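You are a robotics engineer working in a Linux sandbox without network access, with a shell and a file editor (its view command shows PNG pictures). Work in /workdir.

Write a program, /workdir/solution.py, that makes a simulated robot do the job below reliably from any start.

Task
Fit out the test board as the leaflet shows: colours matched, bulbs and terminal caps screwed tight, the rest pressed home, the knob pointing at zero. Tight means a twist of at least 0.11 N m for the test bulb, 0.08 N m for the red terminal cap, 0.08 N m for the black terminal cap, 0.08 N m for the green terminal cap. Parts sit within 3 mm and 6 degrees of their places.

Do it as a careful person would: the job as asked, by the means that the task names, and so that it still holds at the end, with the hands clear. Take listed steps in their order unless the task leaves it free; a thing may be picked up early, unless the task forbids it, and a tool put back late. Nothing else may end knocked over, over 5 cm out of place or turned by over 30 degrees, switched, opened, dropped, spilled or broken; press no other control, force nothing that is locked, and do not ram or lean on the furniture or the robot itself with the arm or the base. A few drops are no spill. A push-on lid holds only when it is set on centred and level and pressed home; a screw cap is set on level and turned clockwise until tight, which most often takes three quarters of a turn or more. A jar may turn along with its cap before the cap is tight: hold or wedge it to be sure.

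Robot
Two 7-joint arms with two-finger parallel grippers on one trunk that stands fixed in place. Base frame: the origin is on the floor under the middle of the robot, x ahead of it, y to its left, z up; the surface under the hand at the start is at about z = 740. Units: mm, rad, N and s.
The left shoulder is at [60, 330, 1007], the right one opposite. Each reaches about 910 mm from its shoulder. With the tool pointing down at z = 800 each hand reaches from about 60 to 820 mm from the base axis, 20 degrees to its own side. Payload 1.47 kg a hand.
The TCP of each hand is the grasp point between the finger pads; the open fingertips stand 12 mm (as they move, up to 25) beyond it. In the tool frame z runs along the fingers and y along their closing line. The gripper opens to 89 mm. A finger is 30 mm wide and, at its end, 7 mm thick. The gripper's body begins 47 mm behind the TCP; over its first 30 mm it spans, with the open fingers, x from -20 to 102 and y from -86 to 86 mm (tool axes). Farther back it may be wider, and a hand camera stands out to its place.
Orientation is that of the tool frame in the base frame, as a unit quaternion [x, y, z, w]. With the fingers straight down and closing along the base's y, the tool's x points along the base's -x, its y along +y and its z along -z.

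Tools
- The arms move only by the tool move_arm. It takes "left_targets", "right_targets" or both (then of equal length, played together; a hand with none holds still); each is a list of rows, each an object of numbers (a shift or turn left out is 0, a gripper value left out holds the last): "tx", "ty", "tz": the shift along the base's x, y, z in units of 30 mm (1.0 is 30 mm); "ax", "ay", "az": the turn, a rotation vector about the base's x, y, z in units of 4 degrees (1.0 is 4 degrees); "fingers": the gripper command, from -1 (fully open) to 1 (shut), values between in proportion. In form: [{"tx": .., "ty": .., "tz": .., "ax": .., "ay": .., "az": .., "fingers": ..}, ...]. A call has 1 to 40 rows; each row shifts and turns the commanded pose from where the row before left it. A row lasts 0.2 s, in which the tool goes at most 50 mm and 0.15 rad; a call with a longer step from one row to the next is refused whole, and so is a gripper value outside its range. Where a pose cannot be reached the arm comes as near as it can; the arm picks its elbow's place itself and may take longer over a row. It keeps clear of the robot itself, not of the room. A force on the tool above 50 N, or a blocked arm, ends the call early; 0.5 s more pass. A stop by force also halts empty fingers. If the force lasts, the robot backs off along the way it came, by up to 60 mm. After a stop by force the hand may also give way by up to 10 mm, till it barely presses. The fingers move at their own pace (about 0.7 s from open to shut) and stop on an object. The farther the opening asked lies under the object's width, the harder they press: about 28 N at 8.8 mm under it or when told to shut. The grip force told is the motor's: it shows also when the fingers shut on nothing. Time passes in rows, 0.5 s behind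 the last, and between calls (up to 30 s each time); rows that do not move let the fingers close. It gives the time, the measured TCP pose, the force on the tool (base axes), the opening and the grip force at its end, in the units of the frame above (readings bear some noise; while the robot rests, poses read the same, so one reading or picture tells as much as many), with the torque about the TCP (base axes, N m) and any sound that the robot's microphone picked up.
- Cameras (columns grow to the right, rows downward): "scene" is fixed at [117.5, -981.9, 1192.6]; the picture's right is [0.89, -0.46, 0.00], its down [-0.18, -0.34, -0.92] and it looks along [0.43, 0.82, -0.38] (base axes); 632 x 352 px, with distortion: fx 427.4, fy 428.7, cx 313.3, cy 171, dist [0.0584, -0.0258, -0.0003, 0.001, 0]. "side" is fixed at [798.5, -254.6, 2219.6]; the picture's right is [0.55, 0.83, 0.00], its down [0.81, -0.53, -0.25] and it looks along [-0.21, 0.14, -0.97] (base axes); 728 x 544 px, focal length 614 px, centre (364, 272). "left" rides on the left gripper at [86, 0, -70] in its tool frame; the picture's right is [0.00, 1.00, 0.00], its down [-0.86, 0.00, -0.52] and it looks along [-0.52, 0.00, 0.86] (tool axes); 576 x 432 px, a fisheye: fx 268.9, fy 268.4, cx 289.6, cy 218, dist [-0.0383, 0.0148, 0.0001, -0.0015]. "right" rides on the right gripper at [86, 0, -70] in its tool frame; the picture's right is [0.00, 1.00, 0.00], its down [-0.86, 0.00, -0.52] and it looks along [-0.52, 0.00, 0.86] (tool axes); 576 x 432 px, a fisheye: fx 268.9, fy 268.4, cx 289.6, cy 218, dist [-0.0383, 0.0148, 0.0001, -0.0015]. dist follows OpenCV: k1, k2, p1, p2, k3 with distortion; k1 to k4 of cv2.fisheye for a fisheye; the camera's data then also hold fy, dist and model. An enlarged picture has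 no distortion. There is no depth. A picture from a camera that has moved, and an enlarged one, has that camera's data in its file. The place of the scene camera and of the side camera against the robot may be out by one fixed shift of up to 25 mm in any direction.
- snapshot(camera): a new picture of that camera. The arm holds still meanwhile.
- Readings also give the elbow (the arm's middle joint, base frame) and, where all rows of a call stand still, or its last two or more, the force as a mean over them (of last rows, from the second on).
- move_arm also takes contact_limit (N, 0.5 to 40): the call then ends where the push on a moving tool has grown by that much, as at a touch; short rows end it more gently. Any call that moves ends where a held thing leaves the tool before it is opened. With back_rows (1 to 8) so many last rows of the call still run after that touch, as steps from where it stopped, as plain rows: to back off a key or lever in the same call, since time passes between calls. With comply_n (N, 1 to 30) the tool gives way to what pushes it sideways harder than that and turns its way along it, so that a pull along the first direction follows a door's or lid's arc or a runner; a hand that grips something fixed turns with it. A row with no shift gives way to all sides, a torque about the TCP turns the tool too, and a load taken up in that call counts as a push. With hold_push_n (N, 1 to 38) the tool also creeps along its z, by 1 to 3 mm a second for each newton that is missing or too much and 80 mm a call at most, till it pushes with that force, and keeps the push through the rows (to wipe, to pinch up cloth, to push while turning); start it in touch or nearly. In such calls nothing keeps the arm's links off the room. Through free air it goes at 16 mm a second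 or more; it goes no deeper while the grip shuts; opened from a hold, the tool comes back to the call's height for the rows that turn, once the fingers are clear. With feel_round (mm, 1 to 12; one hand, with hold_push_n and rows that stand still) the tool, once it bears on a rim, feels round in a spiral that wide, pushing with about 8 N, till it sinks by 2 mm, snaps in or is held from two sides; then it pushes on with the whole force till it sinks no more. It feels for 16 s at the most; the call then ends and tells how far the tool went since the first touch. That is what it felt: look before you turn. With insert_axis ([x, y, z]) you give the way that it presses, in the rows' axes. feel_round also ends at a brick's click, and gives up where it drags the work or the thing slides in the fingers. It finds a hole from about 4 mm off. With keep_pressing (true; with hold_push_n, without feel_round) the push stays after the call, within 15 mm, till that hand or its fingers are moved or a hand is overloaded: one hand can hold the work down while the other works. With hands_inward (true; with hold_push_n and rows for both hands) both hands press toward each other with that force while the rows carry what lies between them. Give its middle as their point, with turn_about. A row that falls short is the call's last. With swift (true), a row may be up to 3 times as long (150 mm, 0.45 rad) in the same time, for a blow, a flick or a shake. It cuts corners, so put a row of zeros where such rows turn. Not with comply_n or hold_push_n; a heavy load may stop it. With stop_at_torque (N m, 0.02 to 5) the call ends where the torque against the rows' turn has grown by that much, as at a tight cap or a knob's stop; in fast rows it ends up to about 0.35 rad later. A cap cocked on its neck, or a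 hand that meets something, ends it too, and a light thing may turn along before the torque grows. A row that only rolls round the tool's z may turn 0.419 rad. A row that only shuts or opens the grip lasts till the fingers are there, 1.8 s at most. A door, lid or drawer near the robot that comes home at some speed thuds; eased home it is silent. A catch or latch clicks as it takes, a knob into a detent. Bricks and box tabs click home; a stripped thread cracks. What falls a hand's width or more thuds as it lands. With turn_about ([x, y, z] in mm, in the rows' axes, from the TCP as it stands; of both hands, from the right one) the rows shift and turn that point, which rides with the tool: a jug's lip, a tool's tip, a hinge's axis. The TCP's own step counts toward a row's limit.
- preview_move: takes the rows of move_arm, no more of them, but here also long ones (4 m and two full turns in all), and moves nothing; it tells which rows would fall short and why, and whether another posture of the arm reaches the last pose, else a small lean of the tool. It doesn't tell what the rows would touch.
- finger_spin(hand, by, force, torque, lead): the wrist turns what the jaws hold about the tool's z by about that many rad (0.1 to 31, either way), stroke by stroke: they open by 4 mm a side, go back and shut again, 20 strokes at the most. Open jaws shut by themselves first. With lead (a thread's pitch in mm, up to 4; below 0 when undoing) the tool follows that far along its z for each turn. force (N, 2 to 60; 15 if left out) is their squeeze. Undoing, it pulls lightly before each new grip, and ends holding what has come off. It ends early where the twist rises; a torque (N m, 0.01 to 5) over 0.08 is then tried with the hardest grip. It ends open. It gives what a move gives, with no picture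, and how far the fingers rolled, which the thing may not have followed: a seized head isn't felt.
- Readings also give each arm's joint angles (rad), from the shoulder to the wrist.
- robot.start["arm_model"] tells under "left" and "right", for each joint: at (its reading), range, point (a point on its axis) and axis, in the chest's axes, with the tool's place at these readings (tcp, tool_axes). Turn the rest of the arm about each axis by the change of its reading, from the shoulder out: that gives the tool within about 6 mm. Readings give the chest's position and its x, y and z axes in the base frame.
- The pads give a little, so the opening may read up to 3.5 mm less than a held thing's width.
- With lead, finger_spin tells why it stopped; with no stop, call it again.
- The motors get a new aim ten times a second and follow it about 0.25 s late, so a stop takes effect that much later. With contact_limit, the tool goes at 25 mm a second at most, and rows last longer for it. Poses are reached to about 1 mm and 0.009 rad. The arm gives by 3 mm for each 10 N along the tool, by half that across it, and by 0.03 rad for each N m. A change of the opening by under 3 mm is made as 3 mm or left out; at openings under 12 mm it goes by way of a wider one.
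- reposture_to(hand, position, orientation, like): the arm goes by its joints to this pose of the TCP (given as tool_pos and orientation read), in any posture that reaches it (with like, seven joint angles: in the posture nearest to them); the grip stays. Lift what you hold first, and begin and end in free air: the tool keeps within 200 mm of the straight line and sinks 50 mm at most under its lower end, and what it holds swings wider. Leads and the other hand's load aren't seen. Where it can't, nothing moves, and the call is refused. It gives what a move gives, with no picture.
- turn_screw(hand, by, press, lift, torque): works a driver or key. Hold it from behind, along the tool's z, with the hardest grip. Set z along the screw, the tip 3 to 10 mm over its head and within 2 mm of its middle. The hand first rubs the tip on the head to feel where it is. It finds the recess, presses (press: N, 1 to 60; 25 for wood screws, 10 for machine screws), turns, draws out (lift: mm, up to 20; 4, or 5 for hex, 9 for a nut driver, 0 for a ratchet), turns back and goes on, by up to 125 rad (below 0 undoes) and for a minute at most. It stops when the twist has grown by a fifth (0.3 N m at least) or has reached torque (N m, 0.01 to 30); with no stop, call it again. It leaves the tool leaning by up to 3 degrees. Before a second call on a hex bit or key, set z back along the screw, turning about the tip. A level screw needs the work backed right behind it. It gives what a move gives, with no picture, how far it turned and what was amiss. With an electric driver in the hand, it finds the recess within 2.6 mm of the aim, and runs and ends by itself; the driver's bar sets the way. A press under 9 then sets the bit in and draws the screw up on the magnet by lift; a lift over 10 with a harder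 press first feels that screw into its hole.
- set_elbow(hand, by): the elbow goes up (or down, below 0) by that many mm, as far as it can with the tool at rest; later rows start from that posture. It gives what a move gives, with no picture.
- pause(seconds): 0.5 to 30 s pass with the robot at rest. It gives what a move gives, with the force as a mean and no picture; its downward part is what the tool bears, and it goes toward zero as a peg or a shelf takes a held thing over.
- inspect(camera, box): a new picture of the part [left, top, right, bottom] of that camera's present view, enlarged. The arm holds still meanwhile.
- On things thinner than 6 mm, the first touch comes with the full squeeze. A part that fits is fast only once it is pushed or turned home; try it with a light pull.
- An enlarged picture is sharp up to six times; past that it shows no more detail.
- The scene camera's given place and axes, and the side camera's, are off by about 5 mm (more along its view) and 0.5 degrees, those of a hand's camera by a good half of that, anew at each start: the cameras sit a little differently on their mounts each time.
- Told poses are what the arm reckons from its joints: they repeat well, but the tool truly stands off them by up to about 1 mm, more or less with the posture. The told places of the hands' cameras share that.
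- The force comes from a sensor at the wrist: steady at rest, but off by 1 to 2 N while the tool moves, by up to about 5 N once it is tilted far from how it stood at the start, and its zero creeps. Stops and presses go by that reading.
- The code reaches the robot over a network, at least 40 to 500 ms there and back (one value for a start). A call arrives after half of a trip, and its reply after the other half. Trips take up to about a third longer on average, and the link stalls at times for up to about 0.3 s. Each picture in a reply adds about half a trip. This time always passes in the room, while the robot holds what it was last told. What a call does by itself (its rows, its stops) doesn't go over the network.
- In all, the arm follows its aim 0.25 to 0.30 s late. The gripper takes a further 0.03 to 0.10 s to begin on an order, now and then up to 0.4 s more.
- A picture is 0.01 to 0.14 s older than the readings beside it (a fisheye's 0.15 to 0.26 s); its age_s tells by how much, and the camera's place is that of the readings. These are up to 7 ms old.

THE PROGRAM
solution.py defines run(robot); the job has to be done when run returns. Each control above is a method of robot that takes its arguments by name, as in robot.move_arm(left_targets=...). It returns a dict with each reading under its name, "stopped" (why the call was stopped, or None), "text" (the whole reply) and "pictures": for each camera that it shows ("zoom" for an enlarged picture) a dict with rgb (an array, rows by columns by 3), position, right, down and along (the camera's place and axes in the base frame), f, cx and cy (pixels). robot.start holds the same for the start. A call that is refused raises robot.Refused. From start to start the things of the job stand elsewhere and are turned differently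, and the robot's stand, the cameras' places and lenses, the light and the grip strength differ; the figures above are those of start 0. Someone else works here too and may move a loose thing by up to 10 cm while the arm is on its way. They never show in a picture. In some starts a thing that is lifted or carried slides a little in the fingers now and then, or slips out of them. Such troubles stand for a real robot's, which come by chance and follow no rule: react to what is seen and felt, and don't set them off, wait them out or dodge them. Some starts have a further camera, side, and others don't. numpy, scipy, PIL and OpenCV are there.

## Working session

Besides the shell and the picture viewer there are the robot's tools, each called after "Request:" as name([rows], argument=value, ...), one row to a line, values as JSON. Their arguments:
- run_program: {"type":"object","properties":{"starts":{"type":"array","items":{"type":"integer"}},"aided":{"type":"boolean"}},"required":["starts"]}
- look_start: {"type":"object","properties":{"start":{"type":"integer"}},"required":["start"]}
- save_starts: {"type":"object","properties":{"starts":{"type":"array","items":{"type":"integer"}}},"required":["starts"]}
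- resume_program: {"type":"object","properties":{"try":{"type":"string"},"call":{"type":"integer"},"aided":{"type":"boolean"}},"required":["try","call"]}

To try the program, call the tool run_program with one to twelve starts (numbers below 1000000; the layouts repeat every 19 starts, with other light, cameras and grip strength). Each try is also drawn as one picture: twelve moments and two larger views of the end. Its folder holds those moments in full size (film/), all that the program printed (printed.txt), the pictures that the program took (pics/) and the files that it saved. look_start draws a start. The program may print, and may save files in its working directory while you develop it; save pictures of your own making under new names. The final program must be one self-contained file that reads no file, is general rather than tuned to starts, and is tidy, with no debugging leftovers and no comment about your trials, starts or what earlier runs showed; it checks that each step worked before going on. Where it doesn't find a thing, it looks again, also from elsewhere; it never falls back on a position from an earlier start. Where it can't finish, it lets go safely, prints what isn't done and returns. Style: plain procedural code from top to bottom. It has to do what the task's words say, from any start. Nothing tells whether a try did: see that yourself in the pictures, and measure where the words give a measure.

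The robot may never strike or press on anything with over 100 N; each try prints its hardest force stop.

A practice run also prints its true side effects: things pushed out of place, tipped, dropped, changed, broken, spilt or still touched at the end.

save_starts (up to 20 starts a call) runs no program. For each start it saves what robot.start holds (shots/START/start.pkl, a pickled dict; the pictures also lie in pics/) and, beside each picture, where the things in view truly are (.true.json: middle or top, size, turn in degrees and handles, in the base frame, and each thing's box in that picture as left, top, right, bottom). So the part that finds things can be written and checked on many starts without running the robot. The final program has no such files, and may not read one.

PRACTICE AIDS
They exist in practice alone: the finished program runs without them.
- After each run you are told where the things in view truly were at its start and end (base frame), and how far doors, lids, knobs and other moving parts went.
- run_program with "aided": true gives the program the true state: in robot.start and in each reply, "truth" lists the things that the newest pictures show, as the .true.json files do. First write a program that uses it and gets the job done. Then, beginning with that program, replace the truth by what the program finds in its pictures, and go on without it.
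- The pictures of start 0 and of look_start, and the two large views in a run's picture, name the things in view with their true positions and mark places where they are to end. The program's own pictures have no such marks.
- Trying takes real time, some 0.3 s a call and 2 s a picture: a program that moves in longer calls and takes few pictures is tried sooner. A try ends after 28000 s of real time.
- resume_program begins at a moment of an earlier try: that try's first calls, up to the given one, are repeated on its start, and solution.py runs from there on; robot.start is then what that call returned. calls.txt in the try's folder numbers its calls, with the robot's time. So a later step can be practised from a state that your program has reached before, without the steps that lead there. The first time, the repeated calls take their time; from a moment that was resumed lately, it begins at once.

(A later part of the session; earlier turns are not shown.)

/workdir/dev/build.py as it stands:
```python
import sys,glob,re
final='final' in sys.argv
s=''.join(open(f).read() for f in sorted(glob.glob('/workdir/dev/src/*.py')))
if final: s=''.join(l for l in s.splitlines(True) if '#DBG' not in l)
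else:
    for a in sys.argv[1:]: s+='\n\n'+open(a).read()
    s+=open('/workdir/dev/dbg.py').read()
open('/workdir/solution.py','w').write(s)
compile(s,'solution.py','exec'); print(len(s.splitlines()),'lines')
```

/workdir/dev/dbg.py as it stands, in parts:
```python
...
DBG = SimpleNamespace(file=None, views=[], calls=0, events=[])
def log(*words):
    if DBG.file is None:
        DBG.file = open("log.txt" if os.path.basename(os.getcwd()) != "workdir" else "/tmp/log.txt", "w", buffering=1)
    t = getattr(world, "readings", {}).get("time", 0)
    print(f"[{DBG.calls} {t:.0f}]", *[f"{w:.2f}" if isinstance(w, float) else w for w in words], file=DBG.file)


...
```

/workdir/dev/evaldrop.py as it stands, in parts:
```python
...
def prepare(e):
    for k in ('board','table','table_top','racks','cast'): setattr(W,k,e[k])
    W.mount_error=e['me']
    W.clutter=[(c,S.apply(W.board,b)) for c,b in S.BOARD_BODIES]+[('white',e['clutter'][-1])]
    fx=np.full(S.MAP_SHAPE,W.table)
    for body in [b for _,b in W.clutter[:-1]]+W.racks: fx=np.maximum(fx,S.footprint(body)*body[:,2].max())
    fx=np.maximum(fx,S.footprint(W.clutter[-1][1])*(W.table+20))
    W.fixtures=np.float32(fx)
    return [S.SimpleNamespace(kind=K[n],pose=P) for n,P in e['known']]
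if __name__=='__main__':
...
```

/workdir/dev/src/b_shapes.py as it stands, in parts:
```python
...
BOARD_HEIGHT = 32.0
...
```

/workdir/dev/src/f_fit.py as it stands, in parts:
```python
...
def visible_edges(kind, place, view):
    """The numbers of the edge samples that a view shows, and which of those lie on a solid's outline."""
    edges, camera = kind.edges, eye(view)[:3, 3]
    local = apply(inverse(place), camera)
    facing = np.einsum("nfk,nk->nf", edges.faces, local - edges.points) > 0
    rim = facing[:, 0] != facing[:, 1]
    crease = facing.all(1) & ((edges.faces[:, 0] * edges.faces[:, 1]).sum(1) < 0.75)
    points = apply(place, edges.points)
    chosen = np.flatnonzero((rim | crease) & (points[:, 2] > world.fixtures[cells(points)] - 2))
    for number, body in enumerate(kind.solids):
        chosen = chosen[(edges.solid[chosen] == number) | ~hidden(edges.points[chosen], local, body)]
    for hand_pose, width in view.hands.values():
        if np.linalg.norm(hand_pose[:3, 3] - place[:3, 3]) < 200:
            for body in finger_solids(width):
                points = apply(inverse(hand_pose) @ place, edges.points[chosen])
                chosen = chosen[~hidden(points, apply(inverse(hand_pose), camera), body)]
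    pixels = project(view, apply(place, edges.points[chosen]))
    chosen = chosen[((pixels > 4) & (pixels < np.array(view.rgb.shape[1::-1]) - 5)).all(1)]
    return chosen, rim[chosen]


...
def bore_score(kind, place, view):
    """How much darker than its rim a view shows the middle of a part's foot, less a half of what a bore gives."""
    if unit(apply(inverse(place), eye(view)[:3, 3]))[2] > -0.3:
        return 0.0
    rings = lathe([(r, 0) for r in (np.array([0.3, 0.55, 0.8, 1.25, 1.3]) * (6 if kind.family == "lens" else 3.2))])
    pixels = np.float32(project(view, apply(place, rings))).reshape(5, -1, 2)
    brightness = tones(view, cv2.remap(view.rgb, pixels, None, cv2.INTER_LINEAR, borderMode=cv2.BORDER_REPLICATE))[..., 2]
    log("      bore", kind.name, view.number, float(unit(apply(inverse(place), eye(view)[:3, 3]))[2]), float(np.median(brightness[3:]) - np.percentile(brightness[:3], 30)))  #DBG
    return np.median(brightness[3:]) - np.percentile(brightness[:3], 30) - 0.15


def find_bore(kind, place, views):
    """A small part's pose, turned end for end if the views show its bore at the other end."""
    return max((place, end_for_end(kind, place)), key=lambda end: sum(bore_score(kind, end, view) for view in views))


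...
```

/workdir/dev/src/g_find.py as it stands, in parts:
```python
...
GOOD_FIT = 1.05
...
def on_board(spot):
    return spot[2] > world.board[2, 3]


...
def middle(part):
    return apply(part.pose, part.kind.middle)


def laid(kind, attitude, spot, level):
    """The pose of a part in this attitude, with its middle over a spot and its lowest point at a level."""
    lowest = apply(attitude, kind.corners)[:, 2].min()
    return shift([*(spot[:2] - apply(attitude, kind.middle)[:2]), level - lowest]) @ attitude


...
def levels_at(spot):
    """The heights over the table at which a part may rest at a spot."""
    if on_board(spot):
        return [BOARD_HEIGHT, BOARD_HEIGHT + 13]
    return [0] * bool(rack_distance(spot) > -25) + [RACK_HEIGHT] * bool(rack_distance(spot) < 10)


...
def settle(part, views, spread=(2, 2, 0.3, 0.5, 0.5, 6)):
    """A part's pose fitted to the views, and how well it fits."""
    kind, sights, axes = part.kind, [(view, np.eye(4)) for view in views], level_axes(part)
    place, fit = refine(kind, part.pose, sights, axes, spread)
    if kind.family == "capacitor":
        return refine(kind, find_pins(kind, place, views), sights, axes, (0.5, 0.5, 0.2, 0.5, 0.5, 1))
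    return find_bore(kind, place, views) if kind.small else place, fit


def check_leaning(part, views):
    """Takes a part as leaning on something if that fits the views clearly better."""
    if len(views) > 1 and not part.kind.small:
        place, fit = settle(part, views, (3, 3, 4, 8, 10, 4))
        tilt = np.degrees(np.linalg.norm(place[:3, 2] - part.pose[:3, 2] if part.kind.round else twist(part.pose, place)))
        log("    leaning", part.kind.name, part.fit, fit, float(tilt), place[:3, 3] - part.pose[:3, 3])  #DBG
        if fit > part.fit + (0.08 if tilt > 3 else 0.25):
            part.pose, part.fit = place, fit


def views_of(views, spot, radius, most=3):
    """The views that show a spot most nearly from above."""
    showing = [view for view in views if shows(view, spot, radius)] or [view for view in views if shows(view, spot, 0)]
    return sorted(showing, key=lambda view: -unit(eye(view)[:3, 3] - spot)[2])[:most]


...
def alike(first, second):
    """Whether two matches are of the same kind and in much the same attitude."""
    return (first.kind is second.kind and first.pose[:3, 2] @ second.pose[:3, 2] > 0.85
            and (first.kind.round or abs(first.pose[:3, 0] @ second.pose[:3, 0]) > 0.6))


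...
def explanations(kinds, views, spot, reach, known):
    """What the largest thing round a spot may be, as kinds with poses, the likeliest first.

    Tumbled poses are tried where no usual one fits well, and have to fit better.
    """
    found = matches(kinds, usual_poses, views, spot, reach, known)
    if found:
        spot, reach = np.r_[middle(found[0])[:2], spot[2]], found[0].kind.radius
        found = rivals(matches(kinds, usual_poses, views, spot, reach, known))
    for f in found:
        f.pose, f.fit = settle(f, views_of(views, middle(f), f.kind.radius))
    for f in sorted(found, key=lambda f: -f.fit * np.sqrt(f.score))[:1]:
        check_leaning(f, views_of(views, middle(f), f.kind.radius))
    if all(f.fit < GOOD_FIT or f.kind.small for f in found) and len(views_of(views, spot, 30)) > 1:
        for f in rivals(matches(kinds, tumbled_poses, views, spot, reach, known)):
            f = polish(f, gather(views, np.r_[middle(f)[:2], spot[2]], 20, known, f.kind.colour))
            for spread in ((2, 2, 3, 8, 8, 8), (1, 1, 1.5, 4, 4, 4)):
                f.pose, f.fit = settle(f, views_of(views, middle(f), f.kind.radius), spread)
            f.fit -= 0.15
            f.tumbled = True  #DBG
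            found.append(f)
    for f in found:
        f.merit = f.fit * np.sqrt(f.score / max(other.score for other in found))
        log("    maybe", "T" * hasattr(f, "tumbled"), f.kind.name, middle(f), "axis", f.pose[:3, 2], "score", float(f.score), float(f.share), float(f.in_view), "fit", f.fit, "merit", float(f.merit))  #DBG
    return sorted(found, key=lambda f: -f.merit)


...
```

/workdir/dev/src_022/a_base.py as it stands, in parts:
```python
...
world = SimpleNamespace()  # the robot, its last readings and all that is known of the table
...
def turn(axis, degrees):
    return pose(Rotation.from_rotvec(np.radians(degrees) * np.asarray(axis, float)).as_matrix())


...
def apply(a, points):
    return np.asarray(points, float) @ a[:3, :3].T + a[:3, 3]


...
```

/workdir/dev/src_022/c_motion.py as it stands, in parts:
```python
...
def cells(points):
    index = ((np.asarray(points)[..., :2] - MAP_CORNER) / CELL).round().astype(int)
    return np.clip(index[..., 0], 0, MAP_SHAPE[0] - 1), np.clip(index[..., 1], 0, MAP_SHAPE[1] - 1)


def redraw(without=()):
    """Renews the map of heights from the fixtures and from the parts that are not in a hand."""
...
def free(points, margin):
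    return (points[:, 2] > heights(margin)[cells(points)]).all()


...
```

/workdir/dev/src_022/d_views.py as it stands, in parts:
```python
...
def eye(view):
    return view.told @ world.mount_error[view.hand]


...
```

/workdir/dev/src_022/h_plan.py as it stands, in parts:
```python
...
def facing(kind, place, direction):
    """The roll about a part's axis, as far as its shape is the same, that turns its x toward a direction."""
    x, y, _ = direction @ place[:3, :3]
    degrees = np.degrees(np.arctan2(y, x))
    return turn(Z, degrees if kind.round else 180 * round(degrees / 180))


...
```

View /workdir/pics/a.png

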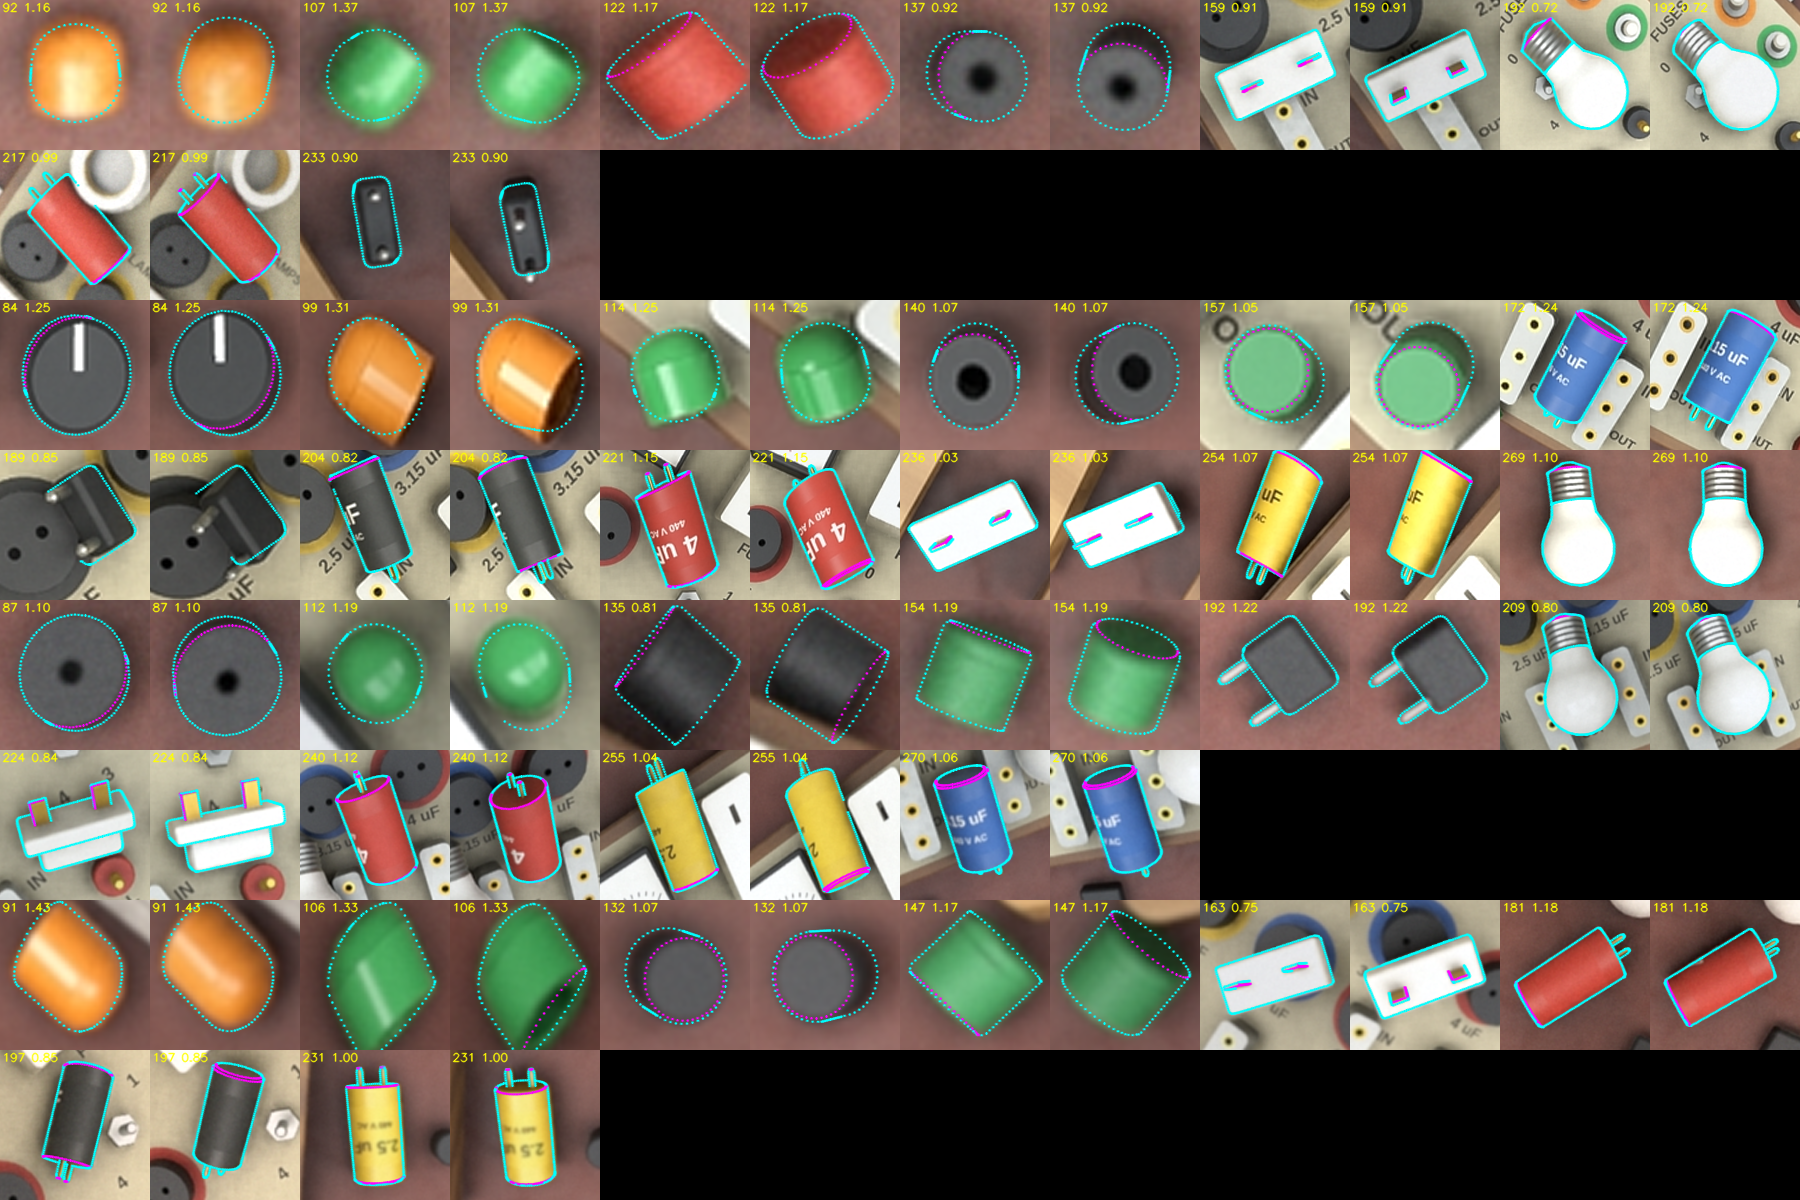

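```bash
cd /workdir; python3 - <<'E'
p='dev/src/g_find.py'; s=open(p).read()
s=s.replace("if all(f.fit < GOOD_FIT or f.kind.small for f in found) and len","if all(f.fit < GOOD_FIT for f in found) and len")
s=s.replace('''def check_leaning(''','''def examine(part, views):
    """Settles a part as it is, and a small one also upright and on its side, as those look much alike."""
    kind, options = part.kind, [settle(part, views)]
    level = apply(part.pose, kind.corners)[:, 2].min()
    for attitude in [np.eye(4)] + [turn(Z, yaw) @ turn(Y, 90) for yaw in range(0, 360, 24)] if kind.small else ():
        place, fit = settle(SimpleNamespace(kind=kind, pose=laid(kind, attitude, middle(part), level)), views)
        options.append((place, fit - 0.06))
    log("      examine", kind.name, np.array([fit for _, fit in options])) if kind.small else None  #DBG
    return max(options, key=lambda option: option[1])


def rests(part, spot):
    """Whether a part near a spot neither hovers nor is sunk into the table or the board."""
    points = apply(part.pose, part.kind.points)
    return points[:, 2].min() > world.table + min(levels_at(spot)) * on_board(spot) - 3 and not free(points - 3 * Z, 2)


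def check_leaning(''')
s=s.replace('''        f.pose, f.fit = settle(f, views_of(views, middle(f), f.kind.radius))
    for f in sorted''','''        f.pose, f.fit = examine(f, views_of(views, middle(f), f.kind.radius))
    for f in sorted''')
s=s.replace("            f.fit -= 0.15\n","            f.fit -= 0.15 if rests(f, spot) else 0.4\n")
s=s.replace("world.table + min(levels_at(spot)) * on_board(spot) - 3","world.table + BOARD_HEIGHT * on_board(spot) - 3")
open(p,'w').write(s)
p='dev/evaldrop.py'; s=open(p).read()
s=s.replace("    return [S.SimpleNamespace(kind=K[n],pose=P) for n,P in e['known']]","    W.parts=[S.SimpleNamespace(kind=K[n],pose=P) for n,P in e['known']]; S.redraw(); return list(W.parts)")
open(p,'w').write(s)
E
cat > dev/stack.py <<'E'
import cv2,numpy as np,sys
ims=[cv2.imread(f) for f in sys.argv[1:]]; w=max(i.shape[1] for i in ims)
cv2.imwrite('/workdir/pics/a.png',np.vstack([np.pad(i,((0,0),(0,w-i.shape[1]),(0,0))) for i in ims]))
E
export OMP_NUM_THREADS=1; python3 dev/build.py; python3 dev/evaldrop.py 0:92:107:122:137:233 3:84:99:114:140:157:189 > /tmp/o1.txt 2>&1 & python3 dev/evaldrop.py 8:87:112:135:154 16:91:106:132:147 > /tmp/o2.txt 2>&1; wait; cat /tmp/o1.txt /tmp/o2.txt; grep -hE "=====|examine" /tmp/drop{0,3,8,16}.txt | cut -c1-150; python3 dev/stack.py pics/drop{0,3,8,16}.png
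```

```text
2202 lines
0 92 orange lens 1.2s [([0.3, 0.8, 0.4], [-0.93, 0.36, -0.0], 1.46)]
0 107 green lens 1.0s [([1.1, -0.3, 0.4], [-0.87, 0.49, -0.0], 1.43)]
0 122 red terminal cap 1.0s [([-0.3, 0.4, 0.2], [0.66, 0.75, 0.0], 1.25)]
0 137 black terminal cap 3.8s [([465.0, -278.0, 750.0], [-0.08, 0.07, -0.99], 0.92)]
0 233 link 4.0s [([445.0, 177.0, 746.0], [0.21, -0.12, 0.97], 0.65)]
3 84 knob 1.6s [([0.8, 0.6, 0.0], [-0.0, 0.0, 1.0], 1.25)]
3 99 orange lens 5.9s [([0.3, 0.0, 0.0], [-0.0, 0.0, 1.0], 1.31)]
3 114 green lens 1.0s [([-0.6, 0.2, 0.3], [-0.6, -0.8, -0.0], 1.54)]
3 140 black terminal cap 1.9s [([716.0, -264.0, 749.0], [0.01, 0.02, -1.0], 1.07)]
3 157 green terminal cap 1.1s [([441.0, 12.0, 781.0], [0.0, -0.0, 1.0], 1.05)]
3 189 link 3.0s [([0.0, 5.0, -11.1], [-0.08, -1.0, 0.0], 0.85)]
8 87 knob 1.7s [([588.0, -242.0, 749.0], [0.0, 0.0, -1.0], 1.1)]
8 112 green lens 1.0s [([660.0, -9.0, 780.0], [0.0, -0.0, 1.0], 1.19)]
8 135 black terminal cap 2.0s [([706.0, -110.0, 749.0], [0.17, 0.98, -0.0], 0.88)]
8 154 green terminal cap 1.1s [([463.0, -184.0, 749.0], [0.92, -0.39, -0.0], 1.23)]
16 91 orange lens 2.8s [([-1.6, 1.5, 0.1], [-0.17, -0.99, 0.0], 1.37)]
16 106 green lens 1.0s [([-1.9, -0.5, -0.0], [-0.87, -0.48, -0.0], 1.39)]
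16 132 black terminal cap 3.2s [([413.0, -268.0, 749.0], [0.0, -0.0, 1.0], 1.07)]
16 147 green terminal cap 1.1s [([508.0, -265.0, 749.0], [0.49, -0.87, -0.0], 1.24)]
[0 0] ===== 92 orange lens [ 421. -340.  748.]
[0 0]       examine orange lens [1.16 1.1  1.45 0.93 0.95 1.   0.87 0.7  1.04 1.1  0.91 0.72 1.01 1.13 0.99 1.25 1.46]
[0 0] ===== 107 green lens [ 425. -271.  748.]
[0 0]       examine green lens [1.4  1.34 1.21 1.17 1.39 1.36 0.87 1.17 1.31 1.14 0.82 1.22 1.24 1.09 1.06 1.32 1.43]
[0 0] ===== 122 red terminal cap [ 502. -506.  749.]
[0 0]       examine red terminal cap [0.7  0.64 0.47 1.21 1.25 1.15 0.55 0.55 0.63 0.57 0.86 1.22 1.22 0.74 0.55 0.61 0.58]
[0 0] ===== 137 black terminal cap None
[0 0]       examine black terminal cap [0.51 0.45 0.41 0.41 0.45 0.4  0.44 0.42 0.33 0.37 0.43 0.42 0.42 0.4  0.44 0.35 0.35]
[0 0]       examine black terminal cap [0.89 0.83 0.63 0.59 0.6  0.67 0.62 0.61 0.63 0.64 0.62 0.59 0.62 0.68 0.61 0.65 0.65]
[0 0] ===== 233 link None
[0 0] ===== 84 knob [ 740. -389.  749.]
[0 0]       examine knob [1.25 1.19 0.34 0.33 0.39 0.39 0.43 0.39 0.43 0.39 0.37 0.37 0.37 0.38 0.41 0.41 0.37]
[0 0] ===== 99 orange lens [622. 105. 748.]
[0 0]       examine orange lens [0.42 0.36 0.33 0.36 0.31 0.32 0.42 0.39 0.38 0.38 0.51 0.51 0.37 0.3  0.51 0.42 0.54]
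[0 0]       examine orange lens [0.22 0.16 0.25 0.2  0.2  0.15 0.29 0.14 0.07 0.28 0.3  0.29 0.26 0.38 0.34 0.23 0.29]
[0 0]       examine orange lens [0.22 0.16 0.14 0.12 0.11 0.19 0.28 0.08 0.07 0.27 0.21 0.28 0.26 0.35 0.34 0.22 0.28]
[0 0]       examine orange lens [ 0.06  0.   -0.01 -0.02 -0.03 -0.02 -0.01 -0.02 -0.02  0.03  0.   -0.01 -0.01 -0.   -0.01 -0.01 -0.01]
[0 0]       examine orange lens [ 0.07  0.01 -0.01 -0.02 -0.03 -0.02 -0.01 -0.02 -0.02  0.03  0.   -0.01 -0.02  0.   -0.01 -0.01 -0.01]
[0 0]       examine orange lens [0.19 0.13 0.09 0.11 0.14 0.08 0.09 0.1  0.11 0.13 0.15 0.15 0.17 0.13 0.21 0.16 0.12]
[0 0]       examine orange lens [0.14 0.08 0.1  0.03 0.01 0.03 0.07 0.03 0.02 0.04 0.05 0.05 0.03 0.07 0.03 0.03 0.07]
[0 0]       examine orange lens [0.14 0.08 0.1  0.2  0.17 0.03 0.07 0.03 0.02 0.03 0.06 0.04 0.03 0.07 0.03 0.03 0.08]
[0 0]       examine orange lens [ 0.66  0.6   0.48  0.42  0.46 -0.06  0.34  0.35  0.4   0.5   0.48  0.26  0.22  0.27  0.28  0.25  0.46]
[0 0]       examine orange lens [ 0.   -0.06  0.51 -0.06 -0.06 -0.06 -0.06 -0.06 -0.06 -0.06 -0.06 -0.06 -0.06 -0.06 -0.06  0.34  0.31]
[0 0]       examine orange lens [ 0.69  0.63  0.53  0.72  0.46 -0.06 -0.02 -0.06  0.31  0.52  0.51  0.29  0.18  0.06  0.09  0.25  0.47]
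[0 0]       examine orange lens [1.31 1.25 1.08 0.95 0.73 1.05 1.21 1.14 0.77 1.08 1.17 0.98 0.98 1.31 1.29 0.76 0.96]
[0 0] ===== 114 green lens [416. -63. 780.]
[0 0]       examine green lens [1.17 1.11 1.01 1.42 1.54 1.44 0.87 1.   1.08 0.93 0.69 1.   1.12 0.97 0.79 1.22 1.22]
[0 0] ===== 140 black terminal cap None
[0 0]       examine black terminal cap [1.05 0.99 0.63 0.65 0.64 0.69 0.66 0.61 0.62 0.65 0.64 0.63 0.63 0.7  0.65 0.61 0.66]
[0 0] ===== 157 green terminal cap None
[0 0]       examine green terminal cap [1.05 0.99 0.7  0.65 0.64 0.67 0.73 0.7  0.61 0.66 0.72 0.65 0.62 0.71 0.73 0.66 0.65]
[0 0] ===== 189 link [526.  21. 789.]
[0 0] ===== 87 knob None
[0 0]       examine knob [1.1  1.04 0.42 0.44 0.43 0.44 0.48 0.42 0.41 0.43 0.39 0.43 0.47 0.48 0.47 0.43 0.39]
[0 0] ===== 112 green lens None
[0 0]       examine green lens [1.19 1.13 0.85 0.78 0.75 0.8  0.8  0.76 0.85 0.9  0.93 0.91 0.92 0.9  0.88 0.85 0.84]
[0 0] ===== 135 black terminal cap None
[0 0]       examine black terminal cap [0.62 0.56 0.59 0.37 0.69 0.88 0.88 0.48 0.44 0.57 0.52 0.39 0.87 0.88 0.83 0.39 0.5 ]
[0 0] ===== 154 green terminal cap None
[0 0]       examine green terminal cap [0.91 0.85 1.19 0.52 0.86 0.87 0.63 0.59 1.22 1.19 1.06 0.6  0.87 0.81 0.54 1.18 1.23]
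[0 0] ===== 91 orange lens [709. 123. 748.]
[0 0]       examine orange lens [ 0.   -0.06 -0.03  0.05  0.    0.1   0.23  0.24  0.1  -0.03 -0.04 -0.03 -0.03 -0.06 -0.03 -0.06 -0.06]
[0 0]       examine orange lens [0.27 0.21 0.29 0.15 0.12 0.21 0.24 0.19 0.12 0.21 0.22 0.16 0.19 0.21 0.19 0.18 0.26]
[0 0]       examine orange lens [0.63 0.57 0.69 0.4  0.58 0.5  0.53 0.53 0.49 0.53 0.44 0.74 0.7  0.58 0.71 0.71 0.66]
[0 0]       examine orange lens [0.42 0.36 0.35 0.2  0.16 0.3  0.31 0.22 0.23 0.34 0.37 0.28 0.3  0.35 0.32 0.27 0.32]
[0 0]       examine orange lens [0.26 0.2  0.29 0.15 0.12 0.21 0.24 0.18 0.12 0.21 0.22 0.17 0.19 0.21 0.19 0.18 0.26]
[0 0]       examine orange lens [1.12 1.06 0.9  0.69 0.75 0.96 0.95 0.64 0.93 1.06 1.01 0.85 1.34 1.37 1.27 0.77 0.9 ]
[0 0] ===== 106 green lens [ 845. -453.  748.]
[0 0]       examine green lens [1.28 1.22 1.18 1.33 1.31 0.83 0.88 1.21 1.17 0.89 1.34 1.39 1.   0.72 0.95 1.   0.78]
[0 0] ===== 132 black terminal cap None
[0 0]       examine black terminal cap [0.45 0.39 0.42 0.43 0.36 0.41 0.39 0.38 0.41 0.38 0.41 0.39 0.4  0.41 0.42 0.39 0.37]
[0 0]       examine black terminal cap [1.07 1.01 0.66 0.65 0.61 0.64 0.68 0.63 0.67 0.63 0.69 0.64 0.63 0.68 0.65 0.63 0.67]
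[0 0] ===== 147 green terminal cap None
[0 0]       examine green terminal cap [0.82 0.76 0.62 0.76 0.69 0.52 1.19 1.22 1.19 0.45 0.65 0.76 0.58 0.61 1.24 1.24 0.9 ]
```

View /workdir/pics/a.png

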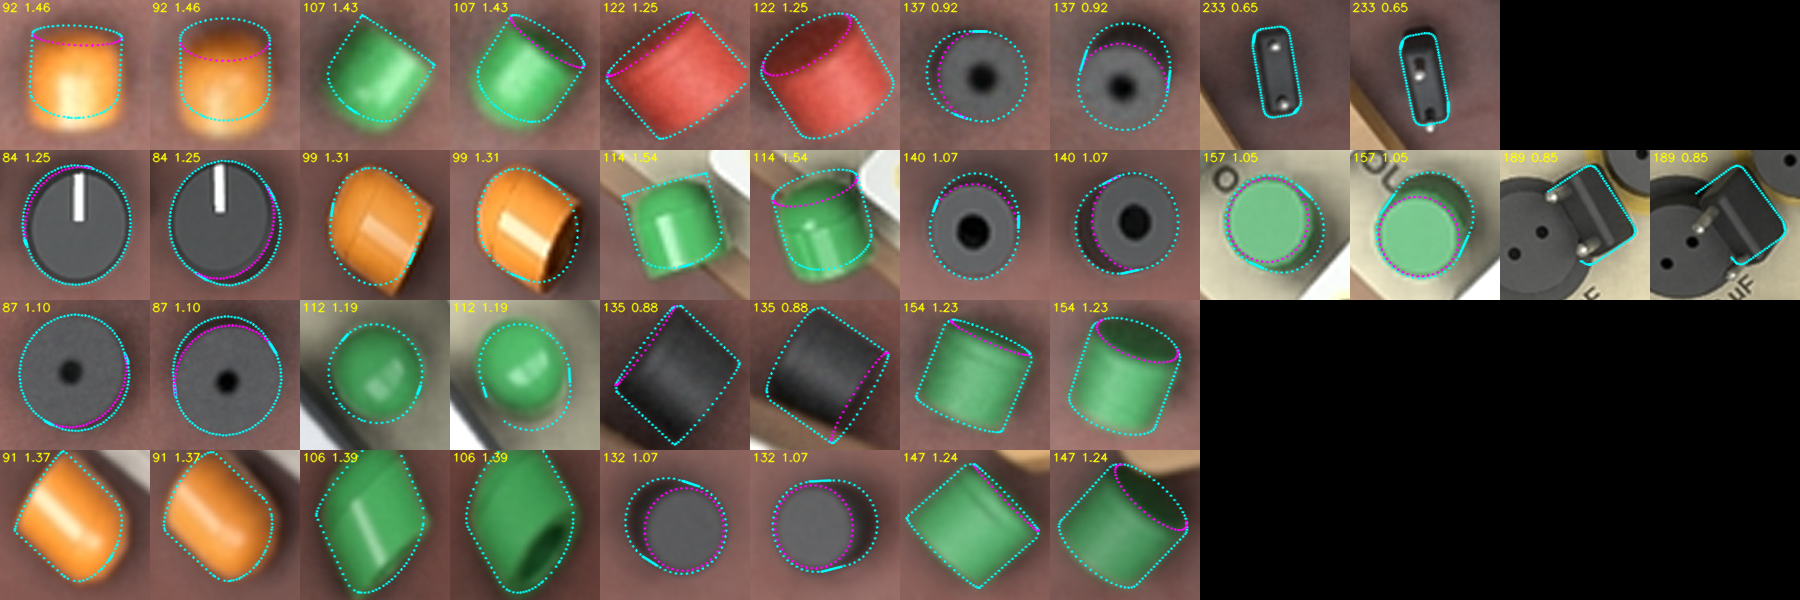

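```bash
cd /workdir; grep -A12 "===== 233" /tmp/drop0.txt | cut -c1-170;  grep -A12 "===== 189" /tmp/drop3.txt | cut -c1-170; grep -h bore /tmp/drop{0,3,8,16}.txt | awk '$NF>0.02' | awk '{k=$4" "$5" "$(NF-2); if(!(k in m)||$NF>m[k]){m[k]=$NF;a[k]=$(NF-1)}} END{for(k in m)print k,a[k],m[k]}' | sort | column -c 200
```

```text
[0 0] ===== 233 link None
[0 0]     maybe T link [441.62 177.82 758.28] axis [ 0.73 -0.31 -0.61] score 323.78 0.62 1.00 fit 0.48 merit 0.48
[0 0]     maybe T link [449.84 174.35 749.96] axis [-0.72  0.27  0.64] score 309.79 0.56 1.00 fit 0.31 merit 0.30
[0 0]     maybe T link [447.12 174.9  756.39] axis [-0.02  0.13 -0.99] score 326.76 0.63 1.00 fit 0.64 merit 0.64
[0 0]     maybe T link [450.54 173.42 749.53] axis [-0.86  0.5  -0.09] score 311.36 0.57 1.00 fit 0.16 merit 0.16
[0 0]     maybe T link [444.88 176.58 745.66] axis [ 0.21 -0.12  0.97] score 324.80 0.64 1.00 fit 0.65 merit 0.65
[0 0]   found link [444.88 176.58 745.66] axis [ 0.21 -0.12  0.97] share 0.64 fit 0.65
[0 0] ===== 189 link [526.  21. 789.]
[0 0]     leaning link 0.85 0.89 7.61 [ 0.84 -0.45  1.41]
[0 0]     maybe  link [516.79  24.48 777.86] axis [ 0.99 -0.11  0.  ] score 290.11 0.80 0.44 fit 0.39 merit 0.38
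[0 0]     maybe  link [524.76  14.42 777.97] axis [ 0.23  0.97 -0.  ] score 287.98 0.75 0.46 fit 0.54 merit 0.52
[0 0]     maybe  link [526.03  26.02 777.9 ] axis [-0.08 -1.    0.  ] score 281.13 0.81 0.42 fit 0.85 merit 0.80
[0 0]     maybe  link [523.08  20.24 777.9 ] axis [ 0.69 -0.73 -0.  ] score 273.16 0.70 0.47 fit 0.34 merit 0.31
[0 0]     maybe  link [528.72  23.06 777.95] axis [-1.    0.09  0.  ] score 270.77 0.80 0.39 fit 0.55 merit 0.51
[0 0]     maybe T link [520.06  18.23 784.7 ] axis [ 0.95 -0.11  0.3 ] score 316.08 0.82 0.58 fit 0.26 merit 0.26
[0 0]     maybe T link [526.47  21.35 788.87] axis [-0.09 -0.54 -0.84] score 298.01 0.82 0.49 fit 0.69 merit 0.67
[0 0]     maybe T link [524.16  12.89 783.46] axis [0.54 0.84 0.05] score 289.87 0.76 0.47 fit 0.24 merit 0.23
[0 0]     maybe T link [526.95  25.55 778.47] axis [-0.12 -0.96  0.24] score 290.20 0.85 0.42 fit 0.78 merit 0.74
[0 0]     maybe T link [525.25  14.19 780.77] axis [ 0.18  0.94 -0.29] score 294.18 0.76 0.48 fit 0.07 merit 0.07
[0 0]   found link [526.03  26.02 777.9 ] axis [-0.08 -1.    0.  ] share 0.81 fit 0.85bash: column: command not found
```

```bash
cd /workdir; python3 - <<'E'
p='dev/src/g_find.py'; s=open(p).read()
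a=s.index('def examine'); b=s.index('def check_leaning')
s=s[:a]+'''def examine(part, views):
    """Settles a part as it is, and a small one also upright and on its side, as those look much alike."""
    kind, options = part.kind, [settle(part, views)]
    level = apply(part.pose, kind.corners)[:, 2].min()
    attitudes_to_try = [np.eye(4)] + [turn(Z, yaw) @ turn(Y, 90) for yaw in range(0, 360, 24)]
    for attitude in attitudes_to_try if kind.small and options[0][1] > 0.3 else ():
        place, fit = settle(SimpleNamespace(kind=kind, pose=laid(kind, attitude, middle(part), level)), views)
        options.append((place, fit - 0.02))
    log("      examine", kind.name, np.array([fit for _, fit in options])) if kind.small else None  #DBG
    return max(options, key=lambda option: option[1])


def plausibility(part):
    """1 for a part that rests on something; less if it hovers or if its body is sunk into something."""
    body = apply(part.pose, part.kind.solids[0].points)
    sunk = np.mean(body[:, 2] < world.fixtures[cells(body)] - 2.5)
    return (1 - sunk) * (0.8 if free(apply(part.pose, part.kind.points) - 3 * Z, 2) else 1)


'''+s[b:]
s=s.replace("            f.fit -= 0.15 if rests(f, spot) else 0.4\n","            f.fit -= 0.15\n")
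s=s.replace("f.merit = f.fit * np.sqrt(","f.merit = f.fit * plausibility(f) * np.sqrt(")
s=s.replace('"merit", float(f.merit))','"pl", float(plausibility(f)), "merit", float(f.merit))')
s=s.replace("    return find_bore(kind, place, views) if kind.small else place, fit\n",
"""    if kind.small and (kind.family != "lens" or abs(place[2, 2]) > 0.7):
        return find_bore(kind, place, views), fit
    return place, fit
""")
open(p,'w').write(s)
E
export OMP_NUM_THREADS=1; python3 dev/build.py; python3 dev/evaldrop.py 0:92:107:122:137:233 3:84:99:114:140:157:189 > /tmp/o1.txt 2>&1 & python3 dev/evaldrop.py 8:87:112:135:154 16:91:106:132:147 > /tmp/o2.txt 2>&1; wait; cat /tmp/o1.txt /tmp/o2.txt;  grep -h bore /tmp/drop{0,3,8,16}.txt | grep -v lens| awk '{k=$4" "$5" "$(NF-2); if(!(k in m)||$NF>m[k]){m[k]=$NF;a[k]=$(NF-1)}} END{for(k in m)print k,a[k],m[k]}' | sort | paste - - - -; python3 dev/stack.py pics/drop{0,3,8,16}.png
```

```text
2206 lines
0 92 orange lens 1.1s [([0.3, 0.8, 0.4], [0.93, -0.36, 0.0], 1.5)]
0 107 green lens 0.9s [([1.1, -0.3, 0.4], [0.87, -0.49, 0.0], 1.47)]
0 122 red terminal cap 1.0s [([-0.3, 0.4, 0.2], [0.66, 0.75, 0.0], 1.29)]
0 137 black terminal cap 3.6s [([465.0, -278.0, 750.0], [-0.08, 0.07, -0.99], 0.92)]
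0 233 link 1.6s [([445.0, 177.0, 746.0], [0.21, -0.12, 0.97], 0.9)]
3 84 knob 1.6s [([0.8, 0.6, 0.0], [-0.0, 0.0, 1.0], 1.25)]
3 99 orange lens 3.0s [([0.2, -2.2, 0.0], [0.0, -1.0, 0.0], 1.35)]
3 114 green lens 1.0s [([-0.6, 0.2, 0.3], [0.6, 0.8, 0.0], 1.58)]
3 140 black terminal cap 1.9s [([716.0, -264.0, 749.0], [0.01, 0.02, -1.0], 1.07)]
3 157 green terminal cap 1.0s [([441.0, 12.0, 781.0], [0.0, -0.0, 1.0], 1.05)]
3 189 link 5.8s [([0.5, 0.4, -0.1], [-0.09, -0.54, -0.84], 0.69)]
8 87 knob 1.7s [([588.0, -242.0, 749.0], [0.0, 0.0, -1.0], 1.1)]
8 112 green lens 1.0s [([660.0, -9.0, 780.0], [0.0, -0.0, 1.0], 1.19)]
8 135 black terminal cap 2.1s [([706.0, -110.0, 749.0], [0.17, 0.98, -0.0], 0.92)]
8 154 green terminal cap 1.1s [([463.0, -184.0, 749.0], [0.92, -0.39, -0.0], 1.27)]
16 91 orange lens 1.9s [([-1.6, 1.5, 0.1], [-0.17, -0.99, 0.0], 1.41)]
16 106 green lens 1.0s [([-1.9, -0.5, -0.0], [-0.87, -0.48, -0.0], 1.43)]
16 132 black terminal cap 3.1s [([413.0, -268.0, 749.0], [0.0, -0.0, 1.0], 1.07)]
16 147 green terminal cap 1.0s [([508.0, -265.0, 749.0], [0.49, -0.87, -0.0], 1.28)]
black terminal 43 -0.32 0.21	black terminal 44 -0.46 0.55	black terminal 45 -0.49 0.16	black terminal 46 -0.95 1.93
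black terminal 47 -0.99 1.60	black terminal 48 -0.99 2.69	green terminal 47 -0.54 0.24	green terminal 48 -0.98 -0.01
green terminal 49 -0.38 0.17	green terminal 50 -0.98 0.00	green terminal 51 -0.31 0.05	green terminal 52 -0.95 0.00
knob 33 33 -0.99 1.07	knob 34 34 -0.93 1.51	knob 35 35 -0.98 2.33	red terminal 42 -0.34 0.07
red terminal 43 -0.57 0.12	red terminal 44 -0.34 0.11		
```

View /workdir/pics/a.png

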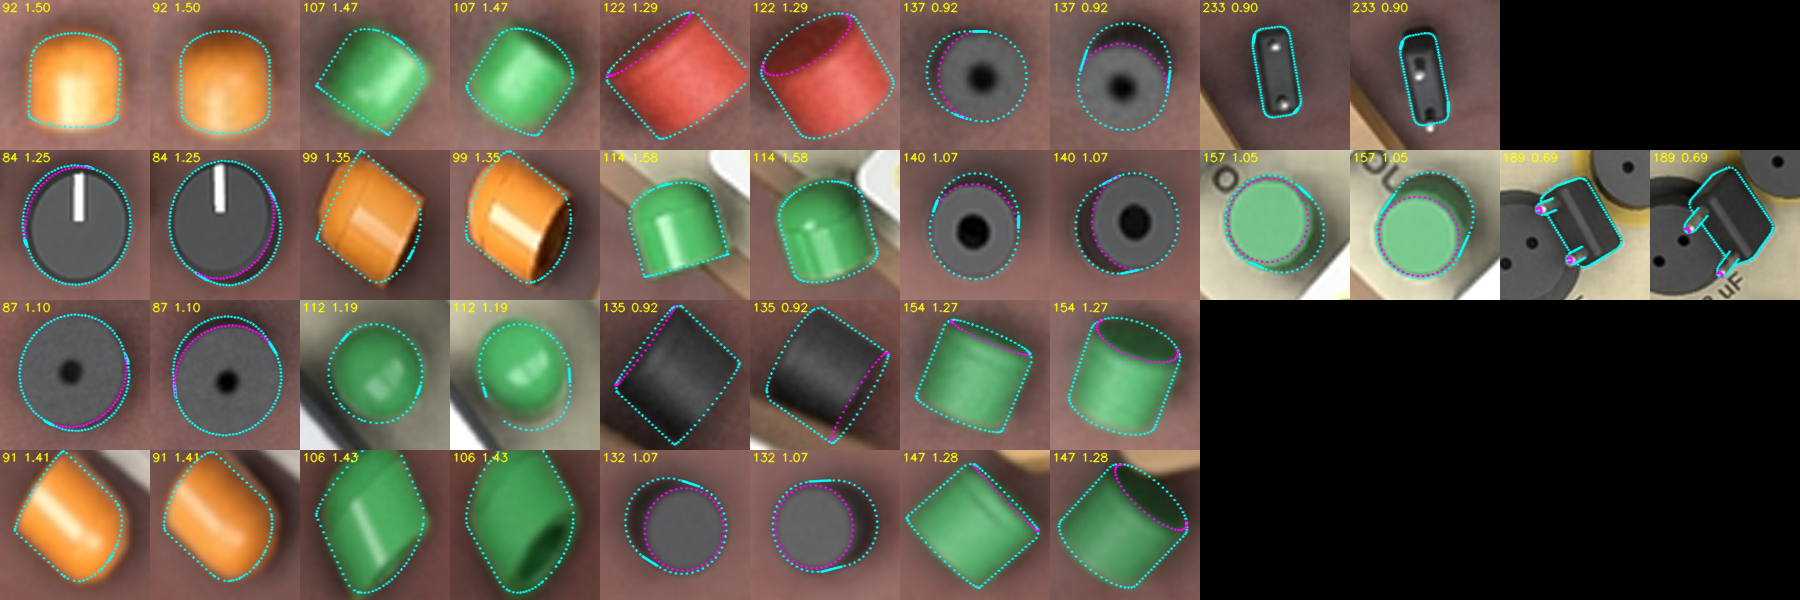

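```bash
cd /workdir; python3 - <<'E'
p='dev/src/g_find.py'; s=open(p).read()
a=s.index('def plausibility'); b=s.index('def check_leaning')
s=s[:a]+'''def plausibility(part):
    """1 for a part that rests on something; less if it hovers, pierces the table or is sunk into something."""
    points, body = apply(part.pose, part.kind.points), apply(part.pose, part.kind.solids[0].points)
    sunk = np.mean(body[:, 2] < world.fixtures[cells(body)] - 2.5) + 0.5 * (points[:, 2].min() < world.table - 3)
    return max(1 - sunk, 0.1) * (0.8 if free(points - 3 * Z, 2) else 1)


'''+s[b:]
open(p,'w').write(s)
p='dev/src/f_fit.py'; s=open(p).read()
s=s.replace("crease = facing.all(1) & ((edges.faces[:, 0] * edges.faces[:, 1]).sum(1) < 0.75)",'crease = facing.all(1) & ((edges.faces[:, 0] * edges.faces[:, 1]).sum(1) < 0.75) & (kind.family != "lens")')
s=s.replace("np.percentile(brightness[:3], 30) - 0.15","np.percentile(brightness[:3], 30) - 0.4")
open(p,'w').write(s)
E
export OMP_NUM_THREADS=1; python3 dev/build.py; python3 dev/evaldrop.py 0:92:107:233 3:99:114 > /tmp/o1.txt 2>&1 & python3 dev/evaldrop.py 8:112:135 16:91:106 > /tmp/o2.txt 2>&1; wait; cat /tmp/o1.txt /tmp/o2.txt;  grep -hE "=====|examine.* 1\." /tmp/drop{0,3,8,16}.txt | cut -c1-150; python3 dev/stack.py pics/drop{0,3,8,16}.png
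```

```text
2206 lines
0 92 orange lens 1.1s [([0.3, 0.8, 0.4], [0.93, -0.36, 0.0], 1.5)]
0 107 green lens 0.9s [([-0.5, 0.8, 0.5], [-0.82, 0.57, 0.0], 1.6)]
0 233 link 4.0s [([447.0, 175.0, 756.0], [-0.02, 0.13, -0.99], 0.64)]
3 99 orange lens 3.0s [([0.0, 0.3, 0.3], [-0.09, 1.0, -0.01], 1.49)]
3 114 green lens 1.0s [([-0.6, 0.2, 0.3], [0.6, 0.8, 0.0], 1.58)]
8 112 green lens 0.9s [([660.0, -9.0, 780.0], [0.0, -0.0, 1.0], 1.19)]
8 135 black terminal cap 3.7s [([706.0, -110.0, 749.0], [0.17, 0.98, -0.0], 0.92)]
16 91 orange lens 1.8s [([-1.6, 1.5, 0.1], [-0.17, -0.99, 0.0], 1.41)]
16 106 green lens 0.9s [([-0.2, 0.7, 0.4], [0.88, 0.48, -0.0], 1.76)]
[0 0] ===== 92 orange lens [ 421. -340.  748.]
[0 0]       examine orange lens [1.16 1.14 1.49 0.97 1.07 1.18 1.09 0.9  1.33 1.4  1.23 0.86 1.1  1.17 1.03 1.29 1.5 ]
[0 0] ===== 107 green lens [ 425. -271.  748.]
[0 0]       examine green lens [1.4  1.38 1.25 1.36 1.55 1.52 1.04 1.51 1.6  1.55 1.06 1.45 1.47 1.29 1.2  1.46 1.47]
[0 0] ===== 233 link None
[0 0] ===== 99 orange lens [622. 105. 748.]
[0 0]       examine orange lens [1.31 1.29 1.3  1.28 0.96 1.4  1.49 1.4  0.92 1.21 1.21 1.02 1.02 1.35 1.33 0.85 1.19]
[0 0] ===== 114 green lens [416. -63. 780.]
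[0 0]       examine green lens [1.17 1.15 1.05 1.46 1.58 1.57 0.98 1.22 1.29 1.23 0.89 1.32 1.36 1.24 0.89 1.35 1.34]
[0 0] ===== 112 green lens None
[0 0]       examine green lens [1.19 1.17 1.01 0.94 0.95 0.98 0.96 0.92 0.98 0.99 0.97 0.95 0.96 1.   0.98 0.95 0.95]
[0 0] ===== 135 black terminal cap None
[0 0] ===== 91 orange lens [709. 123. 748.]
[0 0]       examine orange lens [1.12 1.1  1.08 0.99 1.19 1.28 1.28 0.77 1.06 1.16 1.13 0.89 1.38 1.41 1.31 0.86 1.  ]
[0 0] ===== 106 green lens [ 845. -453.  748.]
[0 0]       examine green lens [1.28 1.26 1.62 1.76 1.73 0.95 1.02 1.25 1.21 0.93 1.38 1.43 1.26 0.86 1.22 1.27 1.03]
```

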